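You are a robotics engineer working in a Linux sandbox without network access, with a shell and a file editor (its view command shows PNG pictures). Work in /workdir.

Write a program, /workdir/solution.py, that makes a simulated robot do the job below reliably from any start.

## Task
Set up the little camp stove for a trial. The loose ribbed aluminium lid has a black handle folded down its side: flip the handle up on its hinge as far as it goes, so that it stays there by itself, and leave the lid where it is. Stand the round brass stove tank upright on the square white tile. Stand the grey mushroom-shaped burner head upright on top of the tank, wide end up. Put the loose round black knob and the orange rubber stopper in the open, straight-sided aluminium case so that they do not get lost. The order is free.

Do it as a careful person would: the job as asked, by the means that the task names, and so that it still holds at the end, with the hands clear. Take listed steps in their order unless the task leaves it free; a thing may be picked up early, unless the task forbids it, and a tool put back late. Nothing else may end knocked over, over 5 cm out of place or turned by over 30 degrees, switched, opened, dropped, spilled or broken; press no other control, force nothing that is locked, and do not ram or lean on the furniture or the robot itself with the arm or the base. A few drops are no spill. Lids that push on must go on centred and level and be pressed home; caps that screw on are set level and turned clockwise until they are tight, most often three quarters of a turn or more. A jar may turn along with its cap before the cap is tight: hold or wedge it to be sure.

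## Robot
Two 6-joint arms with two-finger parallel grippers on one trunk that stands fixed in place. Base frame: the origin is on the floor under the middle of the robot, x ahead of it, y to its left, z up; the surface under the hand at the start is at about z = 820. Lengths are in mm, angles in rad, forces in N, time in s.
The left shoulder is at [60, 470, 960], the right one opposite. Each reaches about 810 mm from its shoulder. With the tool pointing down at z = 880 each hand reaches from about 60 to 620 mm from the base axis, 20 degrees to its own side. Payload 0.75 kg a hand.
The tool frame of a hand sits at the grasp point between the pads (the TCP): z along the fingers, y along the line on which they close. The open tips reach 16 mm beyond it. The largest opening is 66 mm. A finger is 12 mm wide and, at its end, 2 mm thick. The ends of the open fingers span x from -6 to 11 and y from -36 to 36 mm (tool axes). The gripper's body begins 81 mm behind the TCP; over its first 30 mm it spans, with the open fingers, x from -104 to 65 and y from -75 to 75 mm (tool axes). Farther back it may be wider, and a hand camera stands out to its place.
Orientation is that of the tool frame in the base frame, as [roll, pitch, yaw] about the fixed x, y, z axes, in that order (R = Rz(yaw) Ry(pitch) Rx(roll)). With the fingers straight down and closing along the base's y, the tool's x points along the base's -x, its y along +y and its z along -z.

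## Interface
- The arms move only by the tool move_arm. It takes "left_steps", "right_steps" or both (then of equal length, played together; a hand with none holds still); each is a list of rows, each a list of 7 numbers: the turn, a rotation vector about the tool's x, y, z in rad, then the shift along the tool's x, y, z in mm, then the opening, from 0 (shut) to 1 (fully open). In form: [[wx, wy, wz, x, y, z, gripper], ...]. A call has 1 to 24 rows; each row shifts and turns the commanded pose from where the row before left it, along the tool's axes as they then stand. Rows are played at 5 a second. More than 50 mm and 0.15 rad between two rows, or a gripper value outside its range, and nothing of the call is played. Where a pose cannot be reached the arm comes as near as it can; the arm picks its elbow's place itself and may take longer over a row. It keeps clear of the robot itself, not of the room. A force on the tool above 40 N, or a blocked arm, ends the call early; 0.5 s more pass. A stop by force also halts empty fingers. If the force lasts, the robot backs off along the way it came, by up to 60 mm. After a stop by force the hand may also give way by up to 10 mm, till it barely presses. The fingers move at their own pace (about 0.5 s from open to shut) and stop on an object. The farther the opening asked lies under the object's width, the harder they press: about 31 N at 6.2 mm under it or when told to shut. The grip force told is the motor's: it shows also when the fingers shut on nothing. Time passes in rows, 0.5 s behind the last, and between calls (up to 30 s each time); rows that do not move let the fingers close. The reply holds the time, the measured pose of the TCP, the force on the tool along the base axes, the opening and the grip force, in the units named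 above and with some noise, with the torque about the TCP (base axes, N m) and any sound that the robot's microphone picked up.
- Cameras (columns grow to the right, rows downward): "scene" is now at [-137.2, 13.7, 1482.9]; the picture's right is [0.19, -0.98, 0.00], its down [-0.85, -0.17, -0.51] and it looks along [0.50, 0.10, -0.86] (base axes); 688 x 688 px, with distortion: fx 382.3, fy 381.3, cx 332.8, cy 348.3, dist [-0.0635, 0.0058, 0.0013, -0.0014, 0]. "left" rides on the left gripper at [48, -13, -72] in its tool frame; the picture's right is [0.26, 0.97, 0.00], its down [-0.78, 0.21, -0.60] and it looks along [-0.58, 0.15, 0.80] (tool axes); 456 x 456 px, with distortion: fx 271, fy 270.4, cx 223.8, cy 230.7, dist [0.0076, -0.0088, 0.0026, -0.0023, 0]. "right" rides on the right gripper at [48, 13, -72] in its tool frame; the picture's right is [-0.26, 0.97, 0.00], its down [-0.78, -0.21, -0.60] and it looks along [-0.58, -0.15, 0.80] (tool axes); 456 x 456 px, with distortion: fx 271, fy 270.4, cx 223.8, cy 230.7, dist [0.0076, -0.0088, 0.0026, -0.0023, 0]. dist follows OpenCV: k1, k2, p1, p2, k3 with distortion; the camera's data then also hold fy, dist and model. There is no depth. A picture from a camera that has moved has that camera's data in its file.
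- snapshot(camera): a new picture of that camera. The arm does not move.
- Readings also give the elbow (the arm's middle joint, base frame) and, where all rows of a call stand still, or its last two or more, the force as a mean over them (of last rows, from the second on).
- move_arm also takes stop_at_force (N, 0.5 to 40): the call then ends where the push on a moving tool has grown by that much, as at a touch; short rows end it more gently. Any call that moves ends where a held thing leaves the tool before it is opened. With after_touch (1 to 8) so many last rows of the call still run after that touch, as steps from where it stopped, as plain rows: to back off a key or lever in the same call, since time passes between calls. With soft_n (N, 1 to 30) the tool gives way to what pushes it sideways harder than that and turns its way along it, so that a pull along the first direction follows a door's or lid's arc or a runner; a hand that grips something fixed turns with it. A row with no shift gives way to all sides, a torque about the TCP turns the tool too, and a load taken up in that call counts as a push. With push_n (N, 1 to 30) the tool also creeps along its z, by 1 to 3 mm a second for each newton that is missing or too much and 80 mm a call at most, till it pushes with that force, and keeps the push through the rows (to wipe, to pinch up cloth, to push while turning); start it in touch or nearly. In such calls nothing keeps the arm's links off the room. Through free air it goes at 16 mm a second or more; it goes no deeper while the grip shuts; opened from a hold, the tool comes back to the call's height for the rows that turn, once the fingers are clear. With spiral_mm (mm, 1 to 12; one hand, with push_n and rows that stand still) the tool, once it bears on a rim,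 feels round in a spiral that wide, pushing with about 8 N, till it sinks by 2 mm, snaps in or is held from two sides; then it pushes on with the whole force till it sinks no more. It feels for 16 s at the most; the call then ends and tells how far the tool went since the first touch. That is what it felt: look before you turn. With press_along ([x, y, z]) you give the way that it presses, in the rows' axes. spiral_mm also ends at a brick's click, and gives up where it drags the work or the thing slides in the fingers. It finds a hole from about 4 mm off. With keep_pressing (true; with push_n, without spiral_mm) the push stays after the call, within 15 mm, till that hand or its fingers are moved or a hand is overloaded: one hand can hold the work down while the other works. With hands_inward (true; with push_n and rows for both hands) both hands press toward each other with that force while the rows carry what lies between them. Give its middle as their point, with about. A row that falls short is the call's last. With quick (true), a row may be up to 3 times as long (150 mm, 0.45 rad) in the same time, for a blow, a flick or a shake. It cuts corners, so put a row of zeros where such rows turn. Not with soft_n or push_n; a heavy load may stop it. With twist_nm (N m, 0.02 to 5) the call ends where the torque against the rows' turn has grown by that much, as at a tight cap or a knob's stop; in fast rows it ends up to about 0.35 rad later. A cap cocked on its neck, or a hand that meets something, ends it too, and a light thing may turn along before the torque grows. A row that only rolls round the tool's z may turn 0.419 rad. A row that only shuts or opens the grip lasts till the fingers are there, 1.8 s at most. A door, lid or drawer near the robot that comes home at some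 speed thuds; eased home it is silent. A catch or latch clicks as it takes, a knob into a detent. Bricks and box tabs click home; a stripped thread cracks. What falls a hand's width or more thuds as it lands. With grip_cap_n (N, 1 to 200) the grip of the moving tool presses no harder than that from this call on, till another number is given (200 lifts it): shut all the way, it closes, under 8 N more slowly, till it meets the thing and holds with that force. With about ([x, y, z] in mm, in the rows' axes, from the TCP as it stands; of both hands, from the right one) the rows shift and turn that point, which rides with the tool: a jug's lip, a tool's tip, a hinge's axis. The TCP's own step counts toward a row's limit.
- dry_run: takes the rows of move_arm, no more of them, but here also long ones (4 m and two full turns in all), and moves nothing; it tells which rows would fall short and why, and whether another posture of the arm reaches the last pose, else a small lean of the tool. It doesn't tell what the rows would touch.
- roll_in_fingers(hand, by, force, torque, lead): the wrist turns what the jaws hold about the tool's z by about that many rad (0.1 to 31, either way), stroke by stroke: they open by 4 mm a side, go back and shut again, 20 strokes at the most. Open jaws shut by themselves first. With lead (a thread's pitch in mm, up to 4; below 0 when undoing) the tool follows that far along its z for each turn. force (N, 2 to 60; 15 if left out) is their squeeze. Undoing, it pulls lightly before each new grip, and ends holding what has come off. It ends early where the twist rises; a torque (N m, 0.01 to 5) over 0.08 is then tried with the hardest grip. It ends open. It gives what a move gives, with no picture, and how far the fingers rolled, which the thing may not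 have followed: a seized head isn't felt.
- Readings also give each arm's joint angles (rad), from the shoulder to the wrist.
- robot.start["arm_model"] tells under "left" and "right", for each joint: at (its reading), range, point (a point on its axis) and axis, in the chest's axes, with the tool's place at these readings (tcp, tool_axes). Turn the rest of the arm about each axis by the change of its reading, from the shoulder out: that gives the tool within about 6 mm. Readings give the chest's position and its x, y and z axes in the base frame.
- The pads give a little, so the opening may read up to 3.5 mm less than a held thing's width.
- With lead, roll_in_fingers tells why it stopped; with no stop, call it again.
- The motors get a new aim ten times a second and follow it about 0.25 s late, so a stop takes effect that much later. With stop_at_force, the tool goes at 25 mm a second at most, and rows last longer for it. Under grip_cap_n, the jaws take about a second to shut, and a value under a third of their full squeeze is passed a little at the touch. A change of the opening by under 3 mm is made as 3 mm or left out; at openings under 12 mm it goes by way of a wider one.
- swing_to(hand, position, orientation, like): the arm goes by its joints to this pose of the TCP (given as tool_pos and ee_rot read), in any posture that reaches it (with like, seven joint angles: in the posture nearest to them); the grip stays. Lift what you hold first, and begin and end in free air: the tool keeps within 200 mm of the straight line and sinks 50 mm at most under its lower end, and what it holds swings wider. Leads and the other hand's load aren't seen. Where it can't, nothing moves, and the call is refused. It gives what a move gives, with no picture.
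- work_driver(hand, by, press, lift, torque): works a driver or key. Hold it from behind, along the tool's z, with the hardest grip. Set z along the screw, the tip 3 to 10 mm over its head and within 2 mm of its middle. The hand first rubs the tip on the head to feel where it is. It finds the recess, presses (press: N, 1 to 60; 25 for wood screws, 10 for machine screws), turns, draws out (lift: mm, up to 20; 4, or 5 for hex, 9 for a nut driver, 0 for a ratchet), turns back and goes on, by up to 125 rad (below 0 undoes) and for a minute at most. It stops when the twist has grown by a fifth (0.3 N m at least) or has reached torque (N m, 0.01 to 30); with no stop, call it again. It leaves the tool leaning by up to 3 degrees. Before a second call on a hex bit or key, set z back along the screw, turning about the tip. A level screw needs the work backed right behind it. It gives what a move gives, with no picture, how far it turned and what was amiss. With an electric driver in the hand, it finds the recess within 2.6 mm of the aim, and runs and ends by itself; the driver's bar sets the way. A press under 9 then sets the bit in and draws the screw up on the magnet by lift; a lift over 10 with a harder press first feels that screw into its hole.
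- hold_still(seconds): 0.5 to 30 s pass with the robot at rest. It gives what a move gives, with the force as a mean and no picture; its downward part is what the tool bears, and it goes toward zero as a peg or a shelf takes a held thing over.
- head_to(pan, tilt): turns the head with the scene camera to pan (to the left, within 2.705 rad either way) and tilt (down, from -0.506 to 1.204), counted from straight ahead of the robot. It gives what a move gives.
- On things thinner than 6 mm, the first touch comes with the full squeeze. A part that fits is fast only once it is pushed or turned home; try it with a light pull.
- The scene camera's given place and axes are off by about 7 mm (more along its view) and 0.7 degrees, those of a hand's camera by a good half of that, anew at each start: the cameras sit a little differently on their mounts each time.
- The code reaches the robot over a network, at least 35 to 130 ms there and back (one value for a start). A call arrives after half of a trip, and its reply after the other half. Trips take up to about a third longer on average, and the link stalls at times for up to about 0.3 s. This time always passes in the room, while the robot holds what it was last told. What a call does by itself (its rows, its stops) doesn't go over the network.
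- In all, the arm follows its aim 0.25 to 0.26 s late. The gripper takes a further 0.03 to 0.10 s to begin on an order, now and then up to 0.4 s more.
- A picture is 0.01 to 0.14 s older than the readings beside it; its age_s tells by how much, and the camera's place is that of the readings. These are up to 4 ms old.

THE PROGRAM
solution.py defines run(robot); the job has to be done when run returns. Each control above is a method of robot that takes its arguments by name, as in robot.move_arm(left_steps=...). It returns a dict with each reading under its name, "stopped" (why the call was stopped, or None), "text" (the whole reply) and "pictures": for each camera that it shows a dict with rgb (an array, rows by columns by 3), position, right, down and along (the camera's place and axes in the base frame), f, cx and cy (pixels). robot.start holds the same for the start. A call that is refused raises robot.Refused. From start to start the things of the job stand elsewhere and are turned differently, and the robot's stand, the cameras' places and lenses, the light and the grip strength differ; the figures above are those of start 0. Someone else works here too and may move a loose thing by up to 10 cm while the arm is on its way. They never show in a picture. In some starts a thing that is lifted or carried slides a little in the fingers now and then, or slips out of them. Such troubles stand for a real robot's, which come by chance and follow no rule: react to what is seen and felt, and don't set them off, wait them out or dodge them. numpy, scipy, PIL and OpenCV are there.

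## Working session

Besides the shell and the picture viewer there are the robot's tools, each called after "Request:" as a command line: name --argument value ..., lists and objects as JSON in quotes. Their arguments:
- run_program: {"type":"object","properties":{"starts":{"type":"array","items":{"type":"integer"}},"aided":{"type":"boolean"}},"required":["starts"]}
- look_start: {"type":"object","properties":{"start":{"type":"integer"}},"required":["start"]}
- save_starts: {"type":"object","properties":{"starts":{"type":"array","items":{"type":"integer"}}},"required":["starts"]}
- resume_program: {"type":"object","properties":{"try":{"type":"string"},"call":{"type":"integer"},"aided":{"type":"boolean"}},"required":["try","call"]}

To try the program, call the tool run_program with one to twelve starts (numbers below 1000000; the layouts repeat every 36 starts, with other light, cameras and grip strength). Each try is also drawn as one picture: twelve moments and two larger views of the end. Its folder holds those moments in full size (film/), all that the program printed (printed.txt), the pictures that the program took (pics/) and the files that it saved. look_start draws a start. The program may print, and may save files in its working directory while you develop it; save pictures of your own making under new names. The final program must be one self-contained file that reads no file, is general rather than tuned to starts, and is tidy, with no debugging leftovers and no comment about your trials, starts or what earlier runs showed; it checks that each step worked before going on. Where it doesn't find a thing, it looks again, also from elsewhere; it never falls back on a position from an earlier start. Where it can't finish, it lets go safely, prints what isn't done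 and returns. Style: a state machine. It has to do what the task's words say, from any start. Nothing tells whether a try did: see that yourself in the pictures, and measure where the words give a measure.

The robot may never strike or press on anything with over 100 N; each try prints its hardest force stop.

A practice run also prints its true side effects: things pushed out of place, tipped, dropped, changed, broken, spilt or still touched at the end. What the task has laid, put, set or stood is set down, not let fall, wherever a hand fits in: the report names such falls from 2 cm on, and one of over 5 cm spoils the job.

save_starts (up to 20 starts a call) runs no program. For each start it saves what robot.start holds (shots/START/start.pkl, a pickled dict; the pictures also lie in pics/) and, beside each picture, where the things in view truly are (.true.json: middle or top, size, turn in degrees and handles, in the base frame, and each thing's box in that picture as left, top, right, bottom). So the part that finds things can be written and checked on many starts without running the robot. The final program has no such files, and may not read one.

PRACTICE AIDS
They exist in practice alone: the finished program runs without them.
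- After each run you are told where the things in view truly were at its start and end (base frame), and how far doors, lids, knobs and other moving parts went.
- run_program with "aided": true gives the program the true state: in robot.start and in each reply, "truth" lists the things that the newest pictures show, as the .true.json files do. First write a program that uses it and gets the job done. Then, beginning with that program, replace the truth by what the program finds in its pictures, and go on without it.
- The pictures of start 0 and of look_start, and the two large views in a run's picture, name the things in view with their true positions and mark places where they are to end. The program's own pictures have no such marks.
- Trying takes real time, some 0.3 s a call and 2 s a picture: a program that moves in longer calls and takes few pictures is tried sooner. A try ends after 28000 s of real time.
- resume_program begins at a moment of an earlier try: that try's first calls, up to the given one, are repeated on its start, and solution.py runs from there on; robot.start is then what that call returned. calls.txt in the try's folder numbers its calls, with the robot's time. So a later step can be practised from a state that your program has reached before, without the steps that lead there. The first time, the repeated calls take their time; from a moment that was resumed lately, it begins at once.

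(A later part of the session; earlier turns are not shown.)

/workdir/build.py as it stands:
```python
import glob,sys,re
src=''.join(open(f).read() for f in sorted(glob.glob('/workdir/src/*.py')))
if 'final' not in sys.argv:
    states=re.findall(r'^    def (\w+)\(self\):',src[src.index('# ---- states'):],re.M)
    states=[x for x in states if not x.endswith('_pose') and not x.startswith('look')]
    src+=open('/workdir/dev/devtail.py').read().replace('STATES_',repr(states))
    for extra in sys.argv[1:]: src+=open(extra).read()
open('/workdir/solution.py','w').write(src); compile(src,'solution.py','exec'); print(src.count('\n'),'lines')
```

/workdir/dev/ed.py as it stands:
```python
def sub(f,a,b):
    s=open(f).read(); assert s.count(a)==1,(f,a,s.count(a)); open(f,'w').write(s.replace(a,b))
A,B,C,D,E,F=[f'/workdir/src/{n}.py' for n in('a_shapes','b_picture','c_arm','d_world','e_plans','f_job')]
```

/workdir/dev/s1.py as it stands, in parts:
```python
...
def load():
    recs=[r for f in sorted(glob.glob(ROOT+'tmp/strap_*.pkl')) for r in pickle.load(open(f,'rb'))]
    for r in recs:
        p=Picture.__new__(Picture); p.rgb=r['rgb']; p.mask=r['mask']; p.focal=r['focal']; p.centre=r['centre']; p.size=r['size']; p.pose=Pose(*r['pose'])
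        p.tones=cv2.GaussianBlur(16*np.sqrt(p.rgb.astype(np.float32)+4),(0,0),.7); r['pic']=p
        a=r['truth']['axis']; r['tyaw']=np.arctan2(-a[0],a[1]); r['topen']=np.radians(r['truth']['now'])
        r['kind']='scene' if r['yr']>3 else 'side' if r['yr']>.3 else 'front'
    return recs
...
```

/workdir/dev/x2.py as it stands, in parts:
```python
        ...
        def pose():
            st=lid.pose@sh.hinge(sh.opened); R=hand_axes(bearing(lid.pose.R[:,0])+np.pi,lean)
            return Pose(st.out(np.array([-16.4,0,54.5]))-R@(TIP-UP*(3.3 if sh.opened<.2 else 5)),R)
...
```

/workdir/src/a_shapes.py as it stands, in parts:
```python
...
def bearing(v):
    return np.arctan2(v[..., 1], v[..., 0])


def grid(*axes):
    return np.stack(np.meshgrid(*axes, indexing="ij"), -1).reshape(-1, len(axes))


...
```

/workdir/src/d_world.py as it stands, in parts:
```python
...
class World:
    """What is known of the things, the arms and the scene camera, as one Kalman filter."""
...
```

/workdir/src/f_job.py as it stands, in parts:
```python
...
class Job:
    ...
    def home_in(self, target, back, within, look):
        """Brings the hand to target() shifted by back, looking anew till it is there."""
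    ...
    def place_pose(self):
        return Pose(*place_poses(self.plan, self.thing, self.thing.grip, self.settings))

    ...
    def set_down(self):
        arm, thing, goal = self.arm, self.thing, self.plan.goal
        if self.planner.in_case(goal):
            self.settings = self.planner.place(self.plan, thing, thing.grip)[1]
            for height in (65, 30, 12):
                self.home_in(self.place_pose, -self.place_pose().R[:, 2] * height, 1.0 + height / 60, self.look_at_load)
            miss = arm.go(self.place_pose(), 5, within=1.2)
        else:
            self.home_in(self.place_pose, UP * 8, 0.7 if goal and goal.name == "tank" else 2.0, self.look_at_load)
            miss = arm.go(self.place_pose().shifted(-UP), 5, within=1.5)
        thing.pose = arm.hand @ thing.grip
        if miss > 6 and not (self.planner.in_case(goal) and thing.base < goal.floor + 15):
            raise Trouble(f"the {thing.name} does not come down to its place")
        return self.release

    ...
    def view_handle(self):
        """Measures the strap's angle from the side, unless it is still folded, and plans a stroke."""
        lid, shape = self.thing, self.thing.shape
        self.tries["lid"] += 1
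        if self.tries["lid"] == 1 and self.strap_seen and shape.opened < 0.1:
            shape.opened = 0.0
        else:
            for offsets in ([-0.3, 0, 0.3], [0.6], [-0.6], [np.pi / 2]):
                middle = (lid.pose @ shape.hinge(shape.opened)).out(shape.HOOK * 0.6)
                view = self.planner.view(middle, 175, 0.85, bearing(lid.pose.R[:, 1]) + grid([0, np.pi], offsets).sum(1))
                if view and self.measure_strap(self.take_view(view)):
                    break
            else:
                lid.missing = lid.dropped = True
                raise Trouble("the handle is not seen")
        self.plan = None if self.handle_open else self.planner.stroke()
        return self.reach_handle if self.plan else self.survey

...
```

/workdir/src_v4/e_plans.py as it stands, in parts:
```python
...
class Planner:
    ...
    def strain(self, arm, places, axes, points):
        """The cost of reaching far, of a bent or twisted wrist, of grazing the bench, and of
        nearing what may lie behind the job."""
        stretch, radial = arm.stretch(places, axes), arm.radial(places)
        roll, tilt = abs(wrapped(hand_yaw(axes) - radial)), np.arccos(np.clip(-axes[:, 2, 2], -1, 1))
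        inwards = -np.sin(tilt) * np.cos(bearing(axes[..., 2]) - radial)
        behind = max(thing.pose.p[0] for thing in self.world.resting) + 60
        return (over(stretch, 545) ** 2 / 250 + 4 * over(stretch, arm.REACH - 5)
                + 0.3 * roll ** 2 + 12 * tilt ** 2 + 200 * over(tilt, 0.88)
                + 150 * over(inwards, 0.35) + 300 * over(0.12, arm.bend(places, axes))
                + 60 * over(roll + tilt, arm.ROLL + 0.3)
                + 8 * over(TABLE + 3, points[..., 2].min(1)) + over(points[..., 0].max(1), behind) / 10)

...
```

View /workdir/runs/024_start2053/film.png

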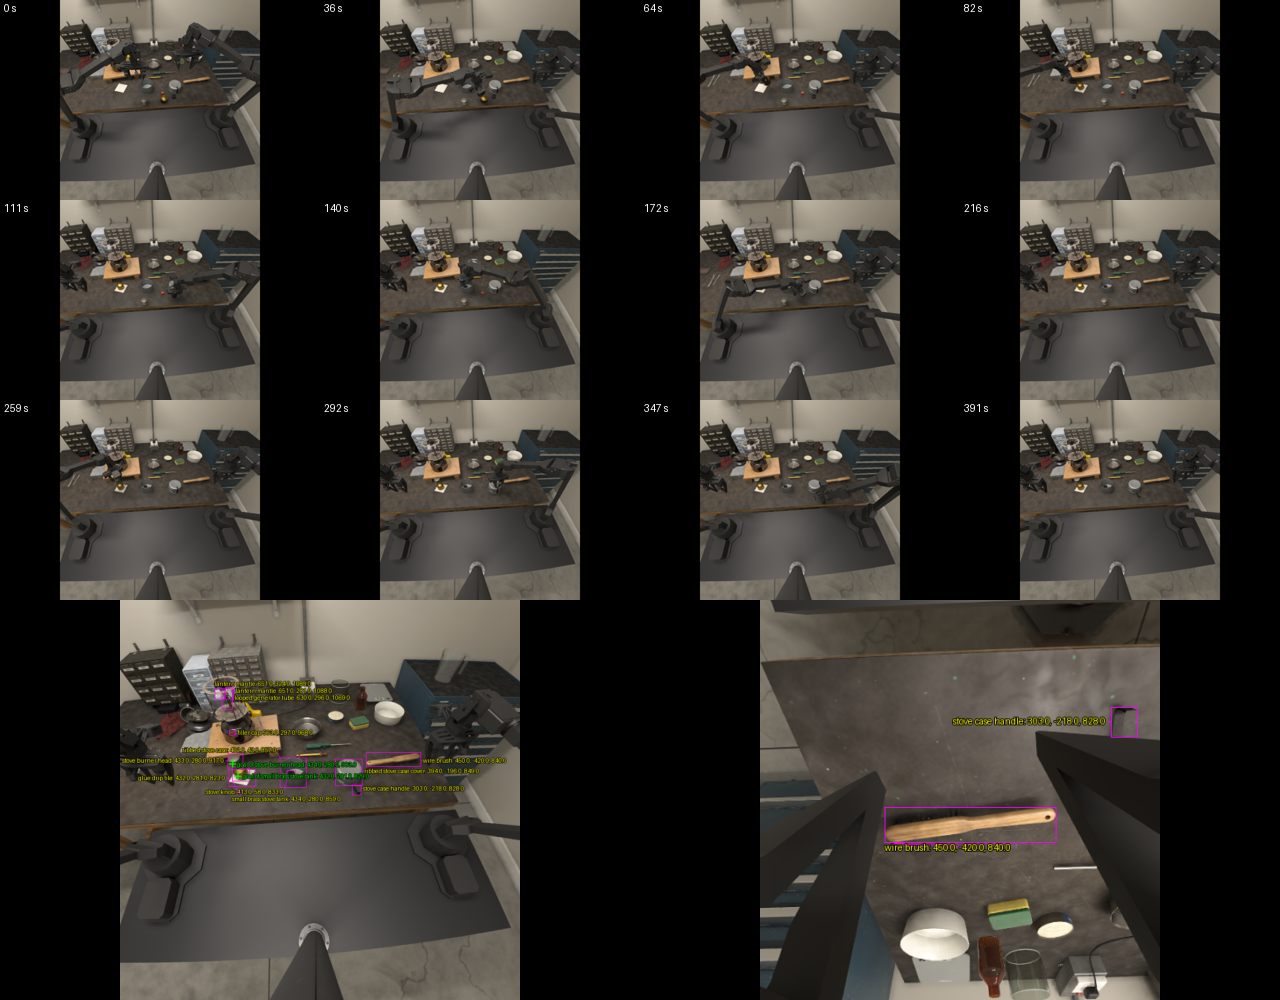

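```bash
cd /workdir && ls runs/024_start2053/ | head -50 | tr '\n' ' '; ls runs/024_start2053/pics | head; cat tmp/mont.py; python3 tmp/mont.py tmp/m.png 3 456 runs/024_start2053/ov123_left.jpg runs/024_start2060/ov134_left.jpg runs/024_start2062/ov161_left.jpg
```

```text
calls.txt film film.png log.pkl log.txt ov000_left.jpg ov000_right.jpg ov000_scene.jpg ov004_scene.jpg ov008_left.jpg ov010_left.jpg ov014_left.jpg ov018_left.jpg ov023_left.jpg ov028_left.jpg ov032_left.jpg ov041_left.jpg ov043_scene.jpg ov045_right.jpg ov048_right.jpg ov051_right.jpg ov055_right.jpg ov058_right.jpg ov062_right.jpg ov065_right.jpg ov069_right.jpg ov079_right.jpg ov082_scene.jpg ov086_left.jpg ov088_left.jpg ov092_left.jpg ov098_left.jpg ov103_left.jpg ov107_left.jpg ov111_left.jpg ov114_left.jpg ov123_left.jpg ov126_scene.jpg ov129_left.jpg ov133_left.jpg ov135_left.jpg ov140_left.jpg ov144_left.jpg ov148_left.jpg ov152_left.jpg ov161_left.jpg ov164_scene.jpg ov167_right.jpg ov171_right.jpg ov182_scene.jpg 000_left.json
000_left.png
000_right.json
000_right.png
000_scene.json
000_scene.png
006_scene.json
006_scene.png
011_left.json
011_left.png
import sys,glob
from PIL import Image, ImageDraw
def mont(files,out,cols=4,size=456):
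    rows=(len(files)+cols-1)//cols
    W=Image.new('RGB',(cols*size,rows*size))
    for i,f in enumerate(files):
        im=Image.open(f).convert('RGB').resize((size,size),Image.LANCZOS)
        ImageDraw.Draw(im).text((3,3),f.split('/')[-1],fill=(255,255,0))
        W.paste(im,((i%cols)*size,(i//cols)*size))
    W.save(out)
if __name__=='__main__':
    mont(sys.argv[4:],sys.argv[1],int(sys.argv[2]),int(sys.argv[3]))
```

View /workdir/tmp/m.png

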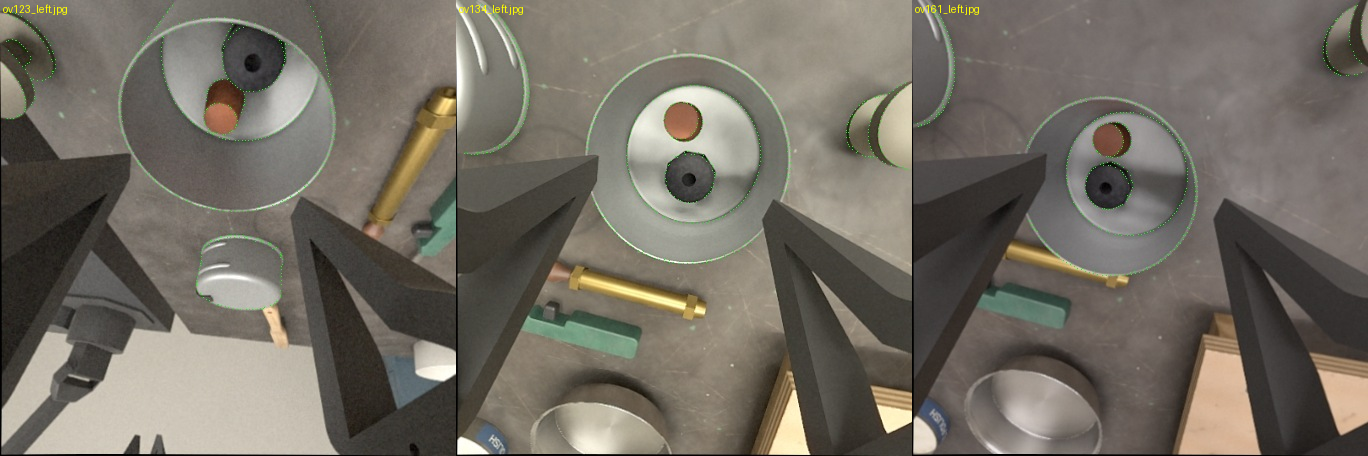

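```bash
cd /workdir && cat src/a_shapes.py
```

```text
"""Set up the camp stove: tank on the tile, burner head on the tank, knob and stopper in the
case, and the lid's handle flipped over to its stop.

Things are found by fitting their outlines to the pictures. One Kalman filter holds their places
together with the errors of the arms' joints and of the scene camera, so every look tells both
where the things are and where the fingers truly are. A state machine (Job) does the work.
Lengths are in mm, angles in rad.
"""
from collections import Counter, namedtuple
from functools import cached_property

import cv2
import numpy as np
from scipy.spatial.transform import Rotation

TABLE = 820.0
UP = np.array([0.0, 0.0, 1.0])
DOWN = np.diag([-1.0, 1.0, -1.0])


# ---------------------------------------------------------------- geometry

def turn(vector):
    return Rotation.from_rotvec(vector).as_matrix()


def turn_of(matrix):
    return Rotation.from_matrix(matrix).as_rotvec()


def squared_up(matrix):
    u, _, vt = np.linalg.svd(matrix)
    return u @ vt


def norm(v):
    return np.linalg.norm(v, axis=-1)


def unit(v):
    return v / (norm(v)[..., None] + 1e-9)


def wrapped(angle):
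    return (angle + np.pi) % (2 * np.pi) - np.pi


def bearing(v):
    return np.arctan2(v[..., 1], v[..., 0])


def grid(*axes):
    return np.stack(np.meshgrid(*axes, indexing="ij"), -1).reshape(-1, len(axes))


class Pose:
    """A place p with axes R (as columns)."""

    def __init__(self, p, R=np.eye(3)):
        self.p, self.R = np.array(p, float), R

    def __matmul__(self, other):
        return Pose(self.out(other.p), self.R @ other.R)

    def out(self, points):
        return points @ self.R.T + self.p

    def into(self, points):
        return (points - self.p) @ self.R

    def inverse(self):
        return Pose(-self.p @ self.R, self.R.T)

    def shifted(self, by):
        return Pose(self.p + by, self.R)

    def nudged(self, six):
        """Shifted by six[:3] and turned about its own place by six[3:]."""
        return Pose(self.p + six[:3], turn(six[3:]) @ self.R)


def nudge_rows(points, gains, pivot):
    """How measures with these gains at these points change as a pose at the pivot is nudged."""
    return np.c_[gains, np.cross(points - pivot, gains)]


def hand_axes(yaw, lean=0.0, side=0.0):
    """Fingers down, leaning along the yaw's direction and to its side; takes arrays as well."""
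    yaw, lean, side = np.broadcast_arrays(yaw, lean, side)
    return turn(yaw[..., None] * UP) @ turn(np.stack([side, -lean, 0 * yaw], -1)) @ DOWN


def hand_yaw(axes):
    m = axes @ DOWN
    return np.arctan2(m[..., 1, 0] - m[..., 0, 1], m[..., 0, 0] + m[..., 1, 1])


def hand_angles(axes):
    """The inverse of hand_axes."""
    yaw = hand_yaw(axes)
    side, back, _ = turn_of(turn(-yaw * UP) @ axes @ DOWN)
    return np.array([yaw, -back, side])


def carried(points, places, axes):
    """The points of a body at each of many poses."""
    return points @ axes.swapaxes(-1, -2) + places[..., None, :]


def over(value, limit):
    return np.maximum(value - limit, 0)


def minimise(cost, low, high, count=300, rounds=10):
    """An evolutionary search in a box; cost takes many samples at once. Returns (cost, sample)."""
    random = np.random.default_rng(0)
    low, high = np.array(low, float), np.array(high, float)
    samples = random.uniform(low, high, (4 * count, len(low)))
    costs = np.concatenate([cost(part) for part in np.split(samples, 4)])
    for jitter in 0.05 * 0.7 ** np.arange(rounds):
        best = np.argsort(costs)[:count // 10]
        a, b, c = samples[random.choice(best, (3, count))]
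        fresh = a + random.uniform(0, 0.8, (count, 1)) * (b - c)
        fresh = np.clip(fresh + jitter * (high - low) * random.normal(size=a.shape), low, high)
        samples, costs = np.r_[samples[best], fresh], np.r_[costs[best], cost(fresh)]
    return costs.min(), samples[costs.argmin()]


# ---------------------------------------------------------------- shapes

class Turned:
    """A round body, given by its profile of (radius, height) points and by how far the real one
    strays from that. The origin is its middle."""

    def __init__(self, profile, rough=0.2):
        profile, self.rough = np.array(profile, float), rough
        self.radius, self.height = profile.max(0)
        self.profile = profile - [0, self.height / 2]
        self.steps = np.diff(self.profile, axis=0)
        slopes = np.unwrap(np.arctan2(-self.steps[:, 0], self.steps[:, 1]))
        bends = np.append(np.diff(slopes), 0.0)
        samples, self.creases = [], []
        for start, step, slope, bend in zip(self.profile, self.steps, slopes, bends):
            for t in np.linspace(0, 1, 2 + int(norm(step) / 1.5)):
                samples.append([*(start + t * step), slope, t < 1 or bend > -0.3])
            if abs(bend) > 0.6:
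                self.creases.append((*(start + step), slope, slope + bend))
        self.samples = np.array(samples)
        self.normals = np.c_[np.cos(slopes), np.sin(slopes)]
        self.around = np.linspace(0, 2 * np.pi, int(np.clip(3 * self.radius, 48, 120)) + 1)
        sides = self.samples[abs(np.cos(self.samples[:, 2])) > 0.2][:, :2]
        picks = sides[np.linspace(0, len(sides) - 1, 40).astype(int)] * [0.7, 0.9]
        spiral = 2.4 * np.arange(len(picks))
        self.core = np.c_[picks[:, 0] * np.cos(spiral), picks[:, 0] * np.sin(spiral), picks[:, 1]]

    def contour(self, eye):
        """Points of the silhouette and the creases as seen from the eye, with their normals."""
        angle = self.around
        towards = eye[0] * np.cos(angle) + eye[1] * np.sin(angle)
        r, z, slope, convex = self.samples.T
        facing = (np.cos(slope)[:, None] * (towards - r[:, None])
                  + (np.sin(slope) * (eye[2] - z))[:, None])
        i, j = np.nonzero((facing[:-1] * facing[1:] < 0) & (convex[:-1, None] > 0))
        t = facing[i, j] / (facing[i, j] - facing[i + 1, j])
        between = self.samples[i, :3] + t[:, None] * (self.samples[i + 1, :3] - self.samples[i, :3])
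        rings = [np.c_[between, angle[j], towards[j]]]
        for ring_r, ring_z, before, after in self.creases:
            seen = np.ones(len(angle), bool)
            for side in (before, after):
                seen &= np.cos(side) * (towards - ring_r) + np.sin(side) * (eye[2] - ring_z) > 0
            ring = np.tile([ring_r, ring_z, (before + after) / 2], (seen.sum(), 1))
            rings.append(np.c_[ring, angle[seen], towards[seen]])
        rings = np.concatenate(rings)
        grazing = np.arctan2(rings[:, 0] - rings[:, 4], eye[2] - rings[:, 1])
        rings[:, 2] = grazing + np.pi * (np.cos(grazing - rings[:, 2]) < 0)
        i, j = np.nonzero(facing[:, :-1] * facing[:, 1:] < 0)
        t = facing[i, j] / (facing[i, j] - facing[i, j + 1])
        flanks = np.c_[self.samples[i, :3], angle[j] + t * angle[1]]
        r, z, slope, angle = np.concatenate([rings[:, :4], flanks]).T
        radial = np.c_[np.cos(angle), np.sin(angle)]
        return np.c_[radial * r[:, None], z], np.c_[radial * np.cos(slope)[:, None], np.sin(slope)]

    def off_profile(self, r, z):
        """Distances to each piece of the profile; r and z end in an axis for the pieces."""
        dr, dz = r - self.profile[:-1, 0], z - self.profile[:-1, 1]
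        sr, sz = self.steps.T
        t = np.clip((dr * sr + dz * sz) / (sr * sr + sz * sz), 0, 1)
        return np.hypot(dr - t * sr, dz - t * sz)

    def hides(self, points, eye):
        """Whether the body lies between each point and the eye."""
        p, ray = points[:, None], unit(eye - points)[:, None]
        a, b = self.normals.T
        level = (self.normals * self.profile[:-1]).sum(1) - b * p[..., 2]
        rise = b * ray[..., 2]
        qa = a * a * (ray[..., :2] ** 2).sum(-1) - rise ** 2
        qb = a * a * (ray[..., :2] * p[..., :2]).sum(-1) + level * rise
        qc = a * a * (p[..., :2] ** 2).sum(-1) - level ** 2
        root = np.sqrt(np.maximum(qb * qb - qa * qc, 0))
        hidden = np.zeros(len(points), bool)
        for sign in (-1, 1):
            t = (sign * root - qb) / np.where(abs(qa) < 1e-9, 1e-9, qa)
            hit = p + t[..., None] * ray
            on = self.off_profile(norm(hit[..., :2]), hit[..., 2]) < 0.01
            hidden |= (on & (t > 1.5) & (t < norm(eye - points)[:, None])).any(1)
        return hidden

    def middle_height(self, tilt):
        """How high the middle is when the body rests with its axis tilted so far."""
        return (self.profile @ [abs(np.sin(tilt)), -np.cos(tilt)]).max(0)

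    @cached_property
    def skin(self):
        """Points round the wide parts of the body."""
        r, z = self.profile[self.profile[:, 0] > 0.6 * self.radius].T
        angle = np.arange(16)[:, None] * np.pi / 8
        return np.stack([r * np.cos(angle), r * np.sin(angle), z + 0 * angle], -1).reshape(-1, 3)


class Lid(Turned):
    """The lid with its strap handle, which is hinged at the rim on the +x side and whose hooked
    end lies over the top while it is folded."""
    HINGE = np.array([57.4, 0.0, 4.0])
    HOOK = np.array([-16.4, 0.0, 54.5])  # the middle of the hooked end, from the hinge
    END = np.array([-22.9, 0.0, 55.3])
    HALF_WIDTH, HALF_THICKNESS = 6.0, 1.1
    STOP = np.pi / 2

    def __init__(self, profile):
        super().__init__(profile)
        self.opened = 0.0
        bend = np.linspace(0, np.pi / 2, 7)
        x = np.r_[np.full(14, 58.3), 47.3 + 11 * np.cos(bend), np.linspace(44.5, 34.5, 5)]
        z = np.r_[np.linspace(7, 45, 14), 48.3 + 11 * np.sin(bend), np.full(5, 59.3)]
        spine = np.c_[x, 0 * x, z] - self.HINGE
        along, across = unit(np.gradient(spine, axis=0)), np.array([0.0, 1.0, 0.0])
        tip = spine[-1] + np.linspace(-4, 4, 8)[:, None] * across
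        self.strap = np.r_[spine + self.HALF_WIDTH * across, spine - self.HALF_WIDTH * across, tip]
        self.outwards = np.repeat([across, -across, along[-1]], [len(spine), len(spine), len(tip)], 0)
        self.tangents = np.r_[along, along, np.tile(across, (len(tip), 1))]

    def hinge(self, opened):
        """The strap's frame in the lid's."""
        return Pose(self.HINGE - UP * self.height / 2, turn([0, opened, 0]))


class Tile:
    """A square slab. The origin is its middle."""
    rough = 0.2

    def __init__(self, side, height):
        self.half, self.height, self.radius = side / 2, height, side / np.sqrt(2)
        spread = np.linspace(-0.8, 0.8, 6) * self.half
        self.core = grid(spread, spread, [height / 2])

    def contour(self, eye):
        edge = grid([self.half], np.linspace(-0.94, 0.94, 24) * self.half, [self.height / 2])
        sides = turn(np.outer(np.arange(4) * np.pi / 2, UP))
        points = np.concatenate([edge @ side.T for side in sides])
        return points, unit(np.cross(np.repeat(sides[:, :, 1], len(edge), 0), eye - points))

    def hides(self, points, eye):
        return np.zeros(len(points), bool)

    def middle_height(self, tilt):
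        return self.height / 2


Hold = namedtuple("Hold", "height depth width")
Seat = namedtuple("Seat", "radius height")


class Thing:
    """A thing of the job. It rests at a pose, or is held at a pose (grip) in a hand's frame; each
    fit of the grip starts from the same axes (grip_axes), so that its errors do not add up.
    colour: ranges of brightness, redness and yellowness, as log ratios to the bench.
    hold:   at which height of it the pads bear, how far behind their tips, and its width there.
    seat:   where other things can rest on it or in it.
    yaws, toppled: the turns that look different, and the tilts at which it may lie."""

    def __init__(self, name, shape, colour, hold=None, seat=None, yaws=(0.0,), toppled=()):
        self.name, self.shape, self.colour = name, shape, np.array(colour)
        self.hold, self.seat, self.yaws, self.toppled = hold, seat, yaws, toppled
        self.pose = self.holder = self.grip = self.grip_axes = None
        self.missing, self.dropped = True, False

    @property
    def tilt(self):
        return np.arccos(np.clip(self.pose.R[2, 2], -1, 1))

    @property
    def upright(self):
        return self.tilt < 0.3

    @property
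    def fallen(self):
        """Whether it has to be stood up again; in the case a thing may lie as it likes."""
        return not self.upright and GOALS.get(self.name) != "case"

    @property
    def lying(self):
        return abs(self.pose.R[2, 2]) < 0.85

    @property
    def base(self):
        return self.pose.p[2] - self.shape.middle_height(self.tilt)

    @property
    def top(self):
        return self.pose.p[2] + self.shape.middle_height(np.pi - self.tilt)

    @property
    def floor(self):
        return self.base + self.seat.height

    def resting(self, xy, floor, yaw=0.0, tilt=0.0):
        place = [xy[0], xy[1], floor + self.shape.middle_height(tilt)]
        return Pose(place, turn(UP * yaw) @ turn([0, tilt, 0]))

    def settled(self, floor):
        """How it comes to rest on a floor when it is let go as it is now."""
        tilt = min((0.0, *self.toppled), key=lambda tilt: abs(tilt - self.tilt))
        return self.resting(self.pose.p, floor, bearing(self.pose.R[:, 2]), tilt)

    def apart(self, other):
        return norm(self.pose.p[:2] - other.pose.p[:2])

    def distance(self, points):
        """Signed distance of each point from the cylinder round the thing."""
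        local = self.pose.into(points)
        out = np.hypot(local[..., 0], local[..., 1]) - self.shape.radius
        up = abs(local[..., 2]) - self.shape.height / 2
        return np.where((out > 0) & (up > 0), np.hypot(out, up), np.maximum(out, up))

    def rests_on(self, other):
        return bool(other is not self and other.seat and self.apart(other) < other.seat.radius
                    and abs(self.base - other.floor) < 2)

    def inside(self, other):
        return self.apart(other) < other.seat.radius and self.top < other.top


BORE = 47.5  # the radius within which the fingers move freely in the case
GOALS = {"tank": "tile", "knob": "case", "stopper": "case", "head": "tank"}


def make_things():
    """The things of the job by name, those that are easiest to tell first."""
    tank = Turned([(0, 0), (29.2, 0), (30.9, 1.5), (30.9, 39), (30.1, 42), (28.6, 44.6),
                   (26.1, 46.9), (18, 51.5), (7, 55.8), (7, 66), (0, 66)])
    head = Turned([(0, 0), (19.8, 0), (19.8, 4), (7.1, 7.2), (7.1, 36), (23.8, 36), (23.9, 46),
                   (16, 48.3), (8, 49.6), (0, 50)])
    knob = Turned([(0, 0), (18.3, 0), (18.4, 8), (17.7, 12), (17.4, 15), (4.5, 18), (0, 18)], 0.7)
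    stopper = Turned([(0, 0), (13.4, 0), (11, 25.7), (0, 25.7)])
    case = Turned([(0, 0), (52.2, 0), (52.4, 75), (51.2, 75), (51.2, 1.5), (0, 1.5)])
    lid = Lid([(0, 0), (55.6, 0), (55.6, 3), (54.3, 4), (54.1, 44), (53.9, 48.6), (51.8, 52.8),
               (47.8, 55.3), (43, 56), (0, 56.6)])
    things = [
        Thing("tile", Tile(90, 6), [(0.7, 2), (-0.2, 0.08), (-0.2, 0.08)],
              seat=Seat(45, 6), yaws=np.arange(18) * np.pi / 36),
        Thing("tank", tank, [(-2, 2), (0.08, 0.32), (0.35, 1.2)],
              hold=Hold(27, 6, 61.8), seat=Seat(7, 66), toppled=(1.571, 2.356)),
        Thing("lid", lid, [(-0.3, 1.1), (-0.12, -0.03), (-0.1, -0.01)], seat=Seat(45, 56.3)),
        Thing("case", case, [(-0.5, 0.9), (-0.12, -0.03), (-0.1, -0.01)], seat=Seat(40, 4)),
        Thing("stopper", stopper, [(-2, 2), (0.38, 0.9), (0.15, 0.6)],
              hold=Hold(15, 4, 24.6), toppled=(1.664, np.pi)),
        Thing("knob", knob, [(-1.6, -0.35), (-0.09, 0.0), (-0.22, -0.07)],
              hold=Hold(12.5, 3, 36.4), seat=Seat(10, 18), toppled=(1.571, np.pi)),
        Thing("head", head, [(-0.9, 0.9), (-0.03, 0.04), (0.045, 0.16)],
              hold=Hold(38, 12, 47.7), toppled=(1.46, np.pi)),
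    ]
    return {thing.name: thing for thing in things}
```

```bash
cd /workdir && cat src/b_picture.py; cp -r src src_v5; python3 build.py final; awk 'length>120{print FILENAME": "FNR": "length}' solution.py; python3 -m pyflakes solution.py 2>&1 | head; python3 -m pylint --version 2>&1 | head -1
```

```text
# ---------------------------------------------------------------- pictures

Edges = namedtuple("Edges", "points gains offsets weights matched")


class Picture:
    """An undistorted picture with its camera's pose; masked pixels show the robot itself."""

    def __init__(self, data):
        self.focal = np.array([data["f"], data.get("fy", data["f"])], float)
        self.centre = np.array([data["cx"], data["cy"]], float)
        lens = np.r_[np.c_[np.diag(self.focal), self.centre], [UP]]
        self.rgb = cv2.undistort(data["rgb"], lens, np.array(data.get("dist", [0.0] * 5), float))
        axes = np.stack([data["right"], data["down"], data["along"]], 1)
        self.told = self.pose = Pose(data["position"], squared_up(axes))
        self.tones = cv2.GaussianBlur(16 * np.sqrt(self.rgb.astype(np.float32) + 4), (0, 0), 0.7)
        self.size = np.array(self.rgb.shape[1::-1])
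        self.mask = np.ones(self.rgb.shape[:2], np.uint8)
        self.mask[5:-5, 5:-5] = 0

    def pixels(self, local):
        """Pixels of points in the camera's frame; those behind it land outside the picture."""
        depth = local[..., 2:]
        return np.where(depth > 5, local[..., :2] / np.maximum(depth, 5) * self.focal + self.centre, -9)

    def project(self, points):
        return self.pixels(self.pose.into(points))

    def index(self, pixels):
        cell = np.clip(pixels + 0.5, 0, self.size - 1).astype(int)
        return cell[..., 1], cell[..., 0]

    def shows(self, points):
        return self.mask[self.index(self.project(points))] == 0

    def mask_hull(self, local):
        corners = np.round(self.pixels(local[local[:, 2] > 5])).astype(np.int32)
        hull = cv2.convexHull(corners)
        cv2.fillConvexPoly(self.mask, hull, 1)
        cv2.polylines(self.mask, [hull], True, 1, 7)

    def mask_balls(self, points, radii):
        local = self.pose.into(points)
        for pixel, depth, radius in zip(self.pixels(local), local[:, 2], radii):
            if depth > 2 * radius:
                centre = tuple(int(v) for v in pixel)
                cv2.circle(self.mask, centre, int(radius * self.focal[0] / depth) + 2, 1, -1)

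    def directions(self, normals):
        return unit((normals @ self.pose.R)[..., :2])

    def edges(self, points, normals, spread, rough=0.0):
        """Finds the picture's edge nearest to each contour point, along its normal. The gains
        tell how many pixels the point moves along that normal for a shift in space."""
        local, across = self.pose.into(points), self.directions(normals)
        pixels, along = self.pixels(local), across[:, ::-1] * [-1, 1]
        slack = rough * self.focal[0] / max(np.median(local[:, 2]), 40)
        spread = np.hypot(spread, slack)
        reach = max(3.0, 2.5 * spread) + 0.5
        steps = np.arange(-reach, reach + 0.01, 0.5)
        profile = 0
        for side in (-1.5, 0, 1.5):
            at = (pixels + side * along)[:, None] + steps[:, None] * across[:, None]
            profile = profile + cv2.remap(self.tones, at.astype(np.float32), None, cv2.INTER_LINEAR,
                                          borderMode=cv2.BORDER_REPLICATE) / 3
        slope = norm(profile[:, 2:] - profile[:, :-2])
        before, here, after = slope[:, :-2], slope[:, 1:-1], slope[:, 2:]
        peak = (here >= before) & (here > after)
        offset = steps[2:-2] + peak * 0.25 * (before - after) / np.minimum(before - 2 * here + after, -1e-6)
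        strength = peak * here ** 2 / (here ** 2 + 36)
        likely = strength ** 1.5 * np.exp(-0.5 * (offset / spread) ** 2)
        best = np.arange(len(points)), likely.argmax(1)
        weights = likely[best] ** 2 / (likely.sum(1) + 0.05) / (likely[best] + 0.1)
        gains = np.c_[across, -(across * local[:, :2]).sum(1) / local[:, 2]] * self.focal[0] / local[:, 2:]
        matched = (abs(offset[best]) < np.hypot(1.3, 1.3 * slack)) & (strength[best] > 0.3)
        return Edges(points, gains @ self.pose.R.T, offset[best], 0.3 * weights / spread ** 2, matched)

    def darker_inside(self, points, normals, apart):
        """From -1 to 1, how clearly the picture is darker inside a contour than outside it."""
        pixels, across = self.project(points), apart * self.directions(normals)
        outside, inside = (cv2.remap(self.tones, (pixels + side).astype(np.float32), None, cv2.INTER_LINEAR,
                                     borderMode=cv2.BORDER_REPLICATE).mean(-1) for side in (across, -across))
        return (outside - inside) / (abs(outside - inside) + 12)

    @cached_property
    def edge_maps(self):
        """For eight directions, how clearly an edge runs across that direction at each pixel."""
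        gx, gy = (cv2.Sobel(self.tones, cv2.CV_32F, *order) / 8 for order in ((1, 0), (0, 1)))
        xx, yy, xy = (gx * gx).sum(2), (gy * gy).sum(2), (gx * gy).sum(2)
        maps = [((xx - yy) * np.cos(twice) + 2 * xy * np.sin(twice)) / (xx + yy + 25)
                for twice in np.arange(8) * np.pi / 4]
        return np.array([cv2.GaussianBlur(m, (0, 0), 1.3) * (self.mask == 0) for m in maps])

    def edge_score(self, pixels, normals):
        across = self.directions(normals)
        bins = np.round(np.arctan2(across[:, 1], across[:, 0]) * 8 / np.pi).astype(int) % 8
        return self.edge_maps[(bins, *self.index(pixels))].mean(-1)

    @cached_property
    def colours(self):
        """Brightness, redness and yellowness of each pixel, relative to the bench."""
        logs = np.log(cv2.GaussianBlur(self.rgb.astype(np.float32), (0, 0), 1.0) + 6)
        red, green, blue = np.moveaxis(logs, 2, 0)
        colours = np.dstack([green, red - green, green - blue])
        bench = grid(np.arange(240, 560, 5), np.arange(-400, 450, 5), [TABLE])
        seen = colours[self.index(self.project(bench[self.shows(bench)]))]
        return colours - np.median(seen if len(seen) > 50 else colours[self.mask == 0], 0)

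    def likeness(self, thing):
        """How well each pixel has the thing's colour, from 0 to 1."""
        low, high = thing.colour.T.astype(np.float32)
        outside = np.maximum(np.maximum(low - self.colours, self.colours - high), 0)
        return np.exp(-((outside / np.float32([0.15, 0.025, 0.025])) ** 2).sum(2)) * (self.mask == 0)

    def outline(self, thing, pose, others=(), spacing=2.5):
        """The visible contour of a thing at a pose: points, normals, and the share that shows."""
        eye = pose.into(self.pose.p)
        local, normals = thing.shape.contour(eye)
        keep = ~thing.shape.hides(local + 0.2 * normals, eye)
        points, normals = pose.out(local[keep]), normals[keep] @ pose.R.T
        shown = self.shows(points)
        for other in others:
            if other is not thing and shown.any():
                seen_from = other.pose.into(self.pose.p)
                shown[shown] = ~other.shape.hides(other.pose.into(points[shown]), seen_from)
        points, normals = points[shown], normals[shown]
        _, first = np.unique(np.floor(self.project(points) / spacing) @ [1, 4096], return_index=True)
        return points[first], normals[first], shown.mean() if len(shown) else 0.0

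    def fit(self, thing, pose, spread):
        """Fits one thing's pose by its outline. Returns it, and the share that lies on edges."""
        support = [0.0]

        def measure(change, reach):
            points, normals, _ = self.outline(thing, pose.nudged(change))
            if len(points) > 8:
                edges = self.edges(points, normals, reach, thing.shape.rough)
                support.append(edges.matched.mean())
                yield nudge_rows(points, edges.gains, pose.p), edges

        change, _ = refine(np.diag(spread) ** 2, measure, (5, 3, 2, 1.3, 1, 1))
        return pose.nudged(change), support[-1]

    def search(self, thing, places, floor, stances):
        """Good matches of a thing among places (x, y) and stances (yaw, tilt): (score, pose) each."""
        middles = np.c_[places, np.full(len(places), floor + thing.shape.height / 2)]
        shown = self.shows(middles)
        if not shown.any():
            return
        likeness, distance = self.likeness(thing), np.median(norm(middles[shown] - self.pose.p))
        nearby = cv2.blur(likeness, (max(3, int(thing.shape.radius * self.focal[0] / distance)),) * 2)
        places = places[shown & (nearby[self.index(self.project(middles))] > 0.2)]
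        cells = np.floor(places / (0.2 * distance)) @ [1, 4096]
        for cell in np.unique(cells):
            group = places[cells == cell]
            shifts = np.c_[group - group.mean(0), np.zeros(len(group))][:, None]
            for yaw, tilt in stances:
                pose = thing.resting(group.mean(0), floor, yaw, tilt)
                eye = pose.into(self.pose.p)
                points, normals = thing.shape.contour(eye)
                keep = np.flatnonzero(~thing.shape.hides(points + 0.2 * normals, eye))
                keep = keep[np.linspace(0, len(keep) - 1, 70).astype(int)]
                pixels = self.project(pose.out(points[keep]) + shifts)
                colour = likeness[self.index(self.project(pose.out(thing.shape.core) + shifts))].mean(1)
                scores = self.edge_score(pixels, normals[keep] @ pose.R.T) * (0.3 + 0.7 * colour)
                yield scores.max(), pose.shifted(shifts[scores.argmax(), 0])


def refine(cov, measure, spreads, start=None):
    """An iterated Kalman update from edges that are sought ever nearer to the outline.
    measure(change, spread) gives pairs of Jacobian rows and Edges. Returns change and cov."""
    prior = np.linalg.inv(cov)
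    change = np.zeros(len(cov)) if start is None else start
    for spread in spreads:
        information, pull = prior.copy(), -prior @ change
        for rows, edges in measure(change, spread):
            information += rows.T @ (rows * edges.weights[:, None])
            pull += rows.T @ (edges.weights * edges.offsets)
        change = change + np.linalg.solve(information, pull)
    return change, np.linalg.inv(information)


1702 lines
solution.py: 1606: 121
python3.13: No module named pyflakes
python3.13: No module named pylint
```

```bash
cd /workdir && cat > tmp/e2.py <<'EOF'
from ed import *
sub(E,'''        behind = max(thing.pose.p[0] for thing in self.world.resting) + 60
''','''        behind = max((thing.pose.p[0] for thing in self.world.resting), default=World.BENCH[0, 0]) + 60
''')
sub(F,'''                view = self.planner.view(middle, 175, 0.85, bearing(lid.pose.R[:, 1]) + grid([0, np.pi], offsets).sum(1))
''','''                yaws = bearing(lid.pose.R[:, 1]) + grid([0, np.pi], offsets).sum(1)
                view = self.planner.view(middle, 175, 0.85, yaws)
''')
sub(F,'''            for height in (65, 30, 12):
                self.home_in(self.place_pose, -self.place_pose().R[:, 2] * height, 1.0 + height / 60, self.look_at_load)
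''','''            for height in (65, 30, 12):
                back = -self.place_pose().R[:, 2] * height
                self.home_in(self.place_pose, back, 1.0 + height / 60, self.look_at_load)
''')
EOF
PYTHONPATH=dev python3 tmp/e2.py
cat > dev/x7.py <<'EOF'

# blind the finder to some things, to practise the paths on which the job cannot be finished
_BLIND=[('tile',),('case',),('lid',),('knob',),('tank',),('head',),('tile','tank','lid','case','stopper','knob','head'),('stopper','tile')]
_seek0=World.seek
def _seekb(self,camera,picture,thing,*a,**k):
    if not hasattr(self,'blind'):
        self.blind=_BLIND[int(round(sum(self.robot.start['left_tool_pos'])*10))%len(_BLIND)]; print('BLIND',self.blind)
    if thing.name in self.blind: return
    return _seek0(self,camera,picture,thing,*a,**k)
World.seek=_seekb
EOF
cat dev/devtail.py; python3 build.py dev/x7.py
python3 - <<'EOF'
import pickle,glob
for f in sorted(glob.glob('/workdir/shots/*/start.pkl'),key=lambda f:int(f.split('/')[-2])):
    s=pickle.load(open(f,'rb')); print(f.split('/')[-2],int(round(sum(s['left_tool_pos'])*10))%8,end='; ')
EOF
```

```text
# ================================================================ development only
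import pickle as _pickle, time as _time, traceback as _tb
np.set_printoptions(linewidth=200, suppress=True, precision=1)
_NAMES={'small brass stove tank':'tank','stove burner head':'head','rubber stopper':'stopper','stove knob':'knob','ribbed stove case':'case','ribbed stove case cover':'lid','glue drip tile':'tile','stove case handle':'handle'}
_LOG=open('log.txt','w'); _TRUTH={}
def _p(*a): print(*a,file=_LOG,flush=True)
class _Proxy:
    def __init__(s,r): s._r=r; s.start=r.start; s.Refused=r.Refused; s.log=[]; s.t=0; s.n=0
    def __getattr__(s,name):
        def call(**k):
            rep=getattr(s._r,name)(**k); s.log.append((name,k,rep)); s.t=rep.get('t',s.t); s.n+=1
            for t in rep.get('truth') or []:
                if t['name'] in _NAMES: _TRUTH[_NAMES[t['name']]]=t
            if 'ound' in rep.get('text','') and 'sound' in rep['text'].lower(): _p('   SOUND',[l for l in rep['text'].split('\n') if 'sound' in l.lower()])
            return rep
        return call
def _wrap(cls,name,after):
    f=getattr(cls,name)
    def g(self,*a,**k):
        r=f(self,*a,**k); after(self,r,*a,**k); return r
    g.__name__=name; setattr(cls,name,g)
def _fit(w,r,*a,**k): w._sup=getattr(w,'_sup',[])+[r.support]
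_wrap(World,'fit',_fit)
def _looked(w,pic,camera,data=None):
    s=' ; '.join(' '.join(f'{t.name[:2]}{v*100:.0f}' for t,v in x.items()) for x in w._sup[:1]+w._sup[1:][-1:]); w._sup=[]
    a=w.arms.get(camera); x=''
    if a and a.held: x=f' grip {a.held.grip.p} tilt {np.degrees(a.held.tilt):.1f} sup {pic._gs:.2f}'
    _p(f'  #{w.robot.n} look {camera}: {s}{x}',*(['MISSING']+m if (m:=[n for n,t in w.things.items() if t.missing]) else []))
    im=(255*(pic.rgb/255.)**.7).astype(np.uint8); solids=[t for t in w.things.values() if t.pose]
    for t in solids:
        for u,v in pic.project(pic.outline(t,t.pose,solids,4)[0]): cv2.circle(im,(int(u+.5),int(v+.5)),0,(255,0,0) if t.missing else (0,255,0),-1)
    cv2.imwrite(f'ov{w.robot.n:03d}_{camera}.jpg',im[...,::-1],[1,93])
_wrap(World,'look',_looked)
def _pf(pic,r,*a,**k): pic._gs=max(r[1],getattr(pic,'_gs',0))
_wrap(Picture,'fit',_pf)
def _went(a,r,*x,**k): _p(f'    #{a.robot.n} {a.side[0]} at {a.hand.p} miss {a.reachable(x[0][-1]).p-a.hand.p} ang {np.degrees(norm(turn_of(x[0][-1].R@a.hand.R.T))):.1f} gap {a.gap} F {a.robot.log[-1][2][a.side+"_wrist_force"]}')
_wrap(Arm,'follow',_went)
def _strap(w,r,*a,**k):
    l=w.things['lid']; h=_TRUTH.get('handle',{}); _p(f'    strap {r} open {np.degrees(l.shape.opened):.1f} yaw {np.degrees(bearing(l.pose.R[:,0])):.1f} true',h.get('now'),h.get('axis') and round(np.degrees(np.arctan2(-h['axis'][0],h['axis'][1]))%360-360,1),_TRUTH.get('lid',{}).get('centre'))
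_min=minimise
def minimise(*a,**k):
    r=_min(*a,**k); World._least=r[0]; return r
_wrap(World,'find_strap',_strap)
def _opened(a,r,o): _p(f'    open {o:.1f} -> {a.gap}')
_wrap(Arm,'open_to',_opened)
def _state(name):
    f=getattr(Job,name)
    def g(self):
        _p(f'#{self.robot.n} t={self.robot.t} cpu={_time.process_time():.0f} {name.upper()}',self.thing.name if self.thing else '')
        if name=='approach': _p('   plan',round(self.plan.cost,1),self.plan.arm.side,self.plan.goal and self.plan.goal.name,np.degrees(self.plan.angles))
        if name=='release': _p('   settings',self.settings[:3],np.degrees(self.settings[3:]),'thing',(self.arm.hand@self.thing.grip).p,'true',_TRUTH.get(self.thing.name,{}).get('centre'))
        if name=='reach_handle': _p('   plan',round(self.plan.cost,1),self.plan.arm.side,self.plan.angles,round(self.plan.swing,2))
        if name=='choose':
            _p('   est ',' '.join(f'{n[:2]}{t.pose.p}' for n,t in self.things.items() if t.pose))
            if _TRUTH: _p('   true',' '.join(f'{n[:2]}{np.array(_TRUTH[n]["centre"])}' for n in self.things if n in _TRUTH))
        try: return f(self)
        except Exception as e: _p('   TROUBLE',repr(e)); raise
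    g.__name__=name; setattr(Job,name,g)
for _n in STATES_: _state(_n)
def run(robot):
    r=_Proxy(robot); t0=_time.time()
    try: Job(r).run()
    finally:
        _pickle.dump((r.start,r.log),open('log.pkl','wb')); print('calls',r.n,'t',r.t,'real %.0f cpu %.0f'%(_time.time()-t0,_time.process_time()))
1780 lines
0 1; 1 3; 2 5; 3 1; 4 6; 5 1; 6 4; 7 0; 8 6; 9 5; 10 1; 11 1; 12 4; 13 6; 14 7; 15 1; 16 5; 17 6; 18 4; 19 4; 20 6; 21 1; 22 6; 23 5; 24 6; 25 0; 26 7; 27 1; 28 3; 29 4; 30 3; 31 2; 32 5; 33 3; 34 0; 35 2; 
```

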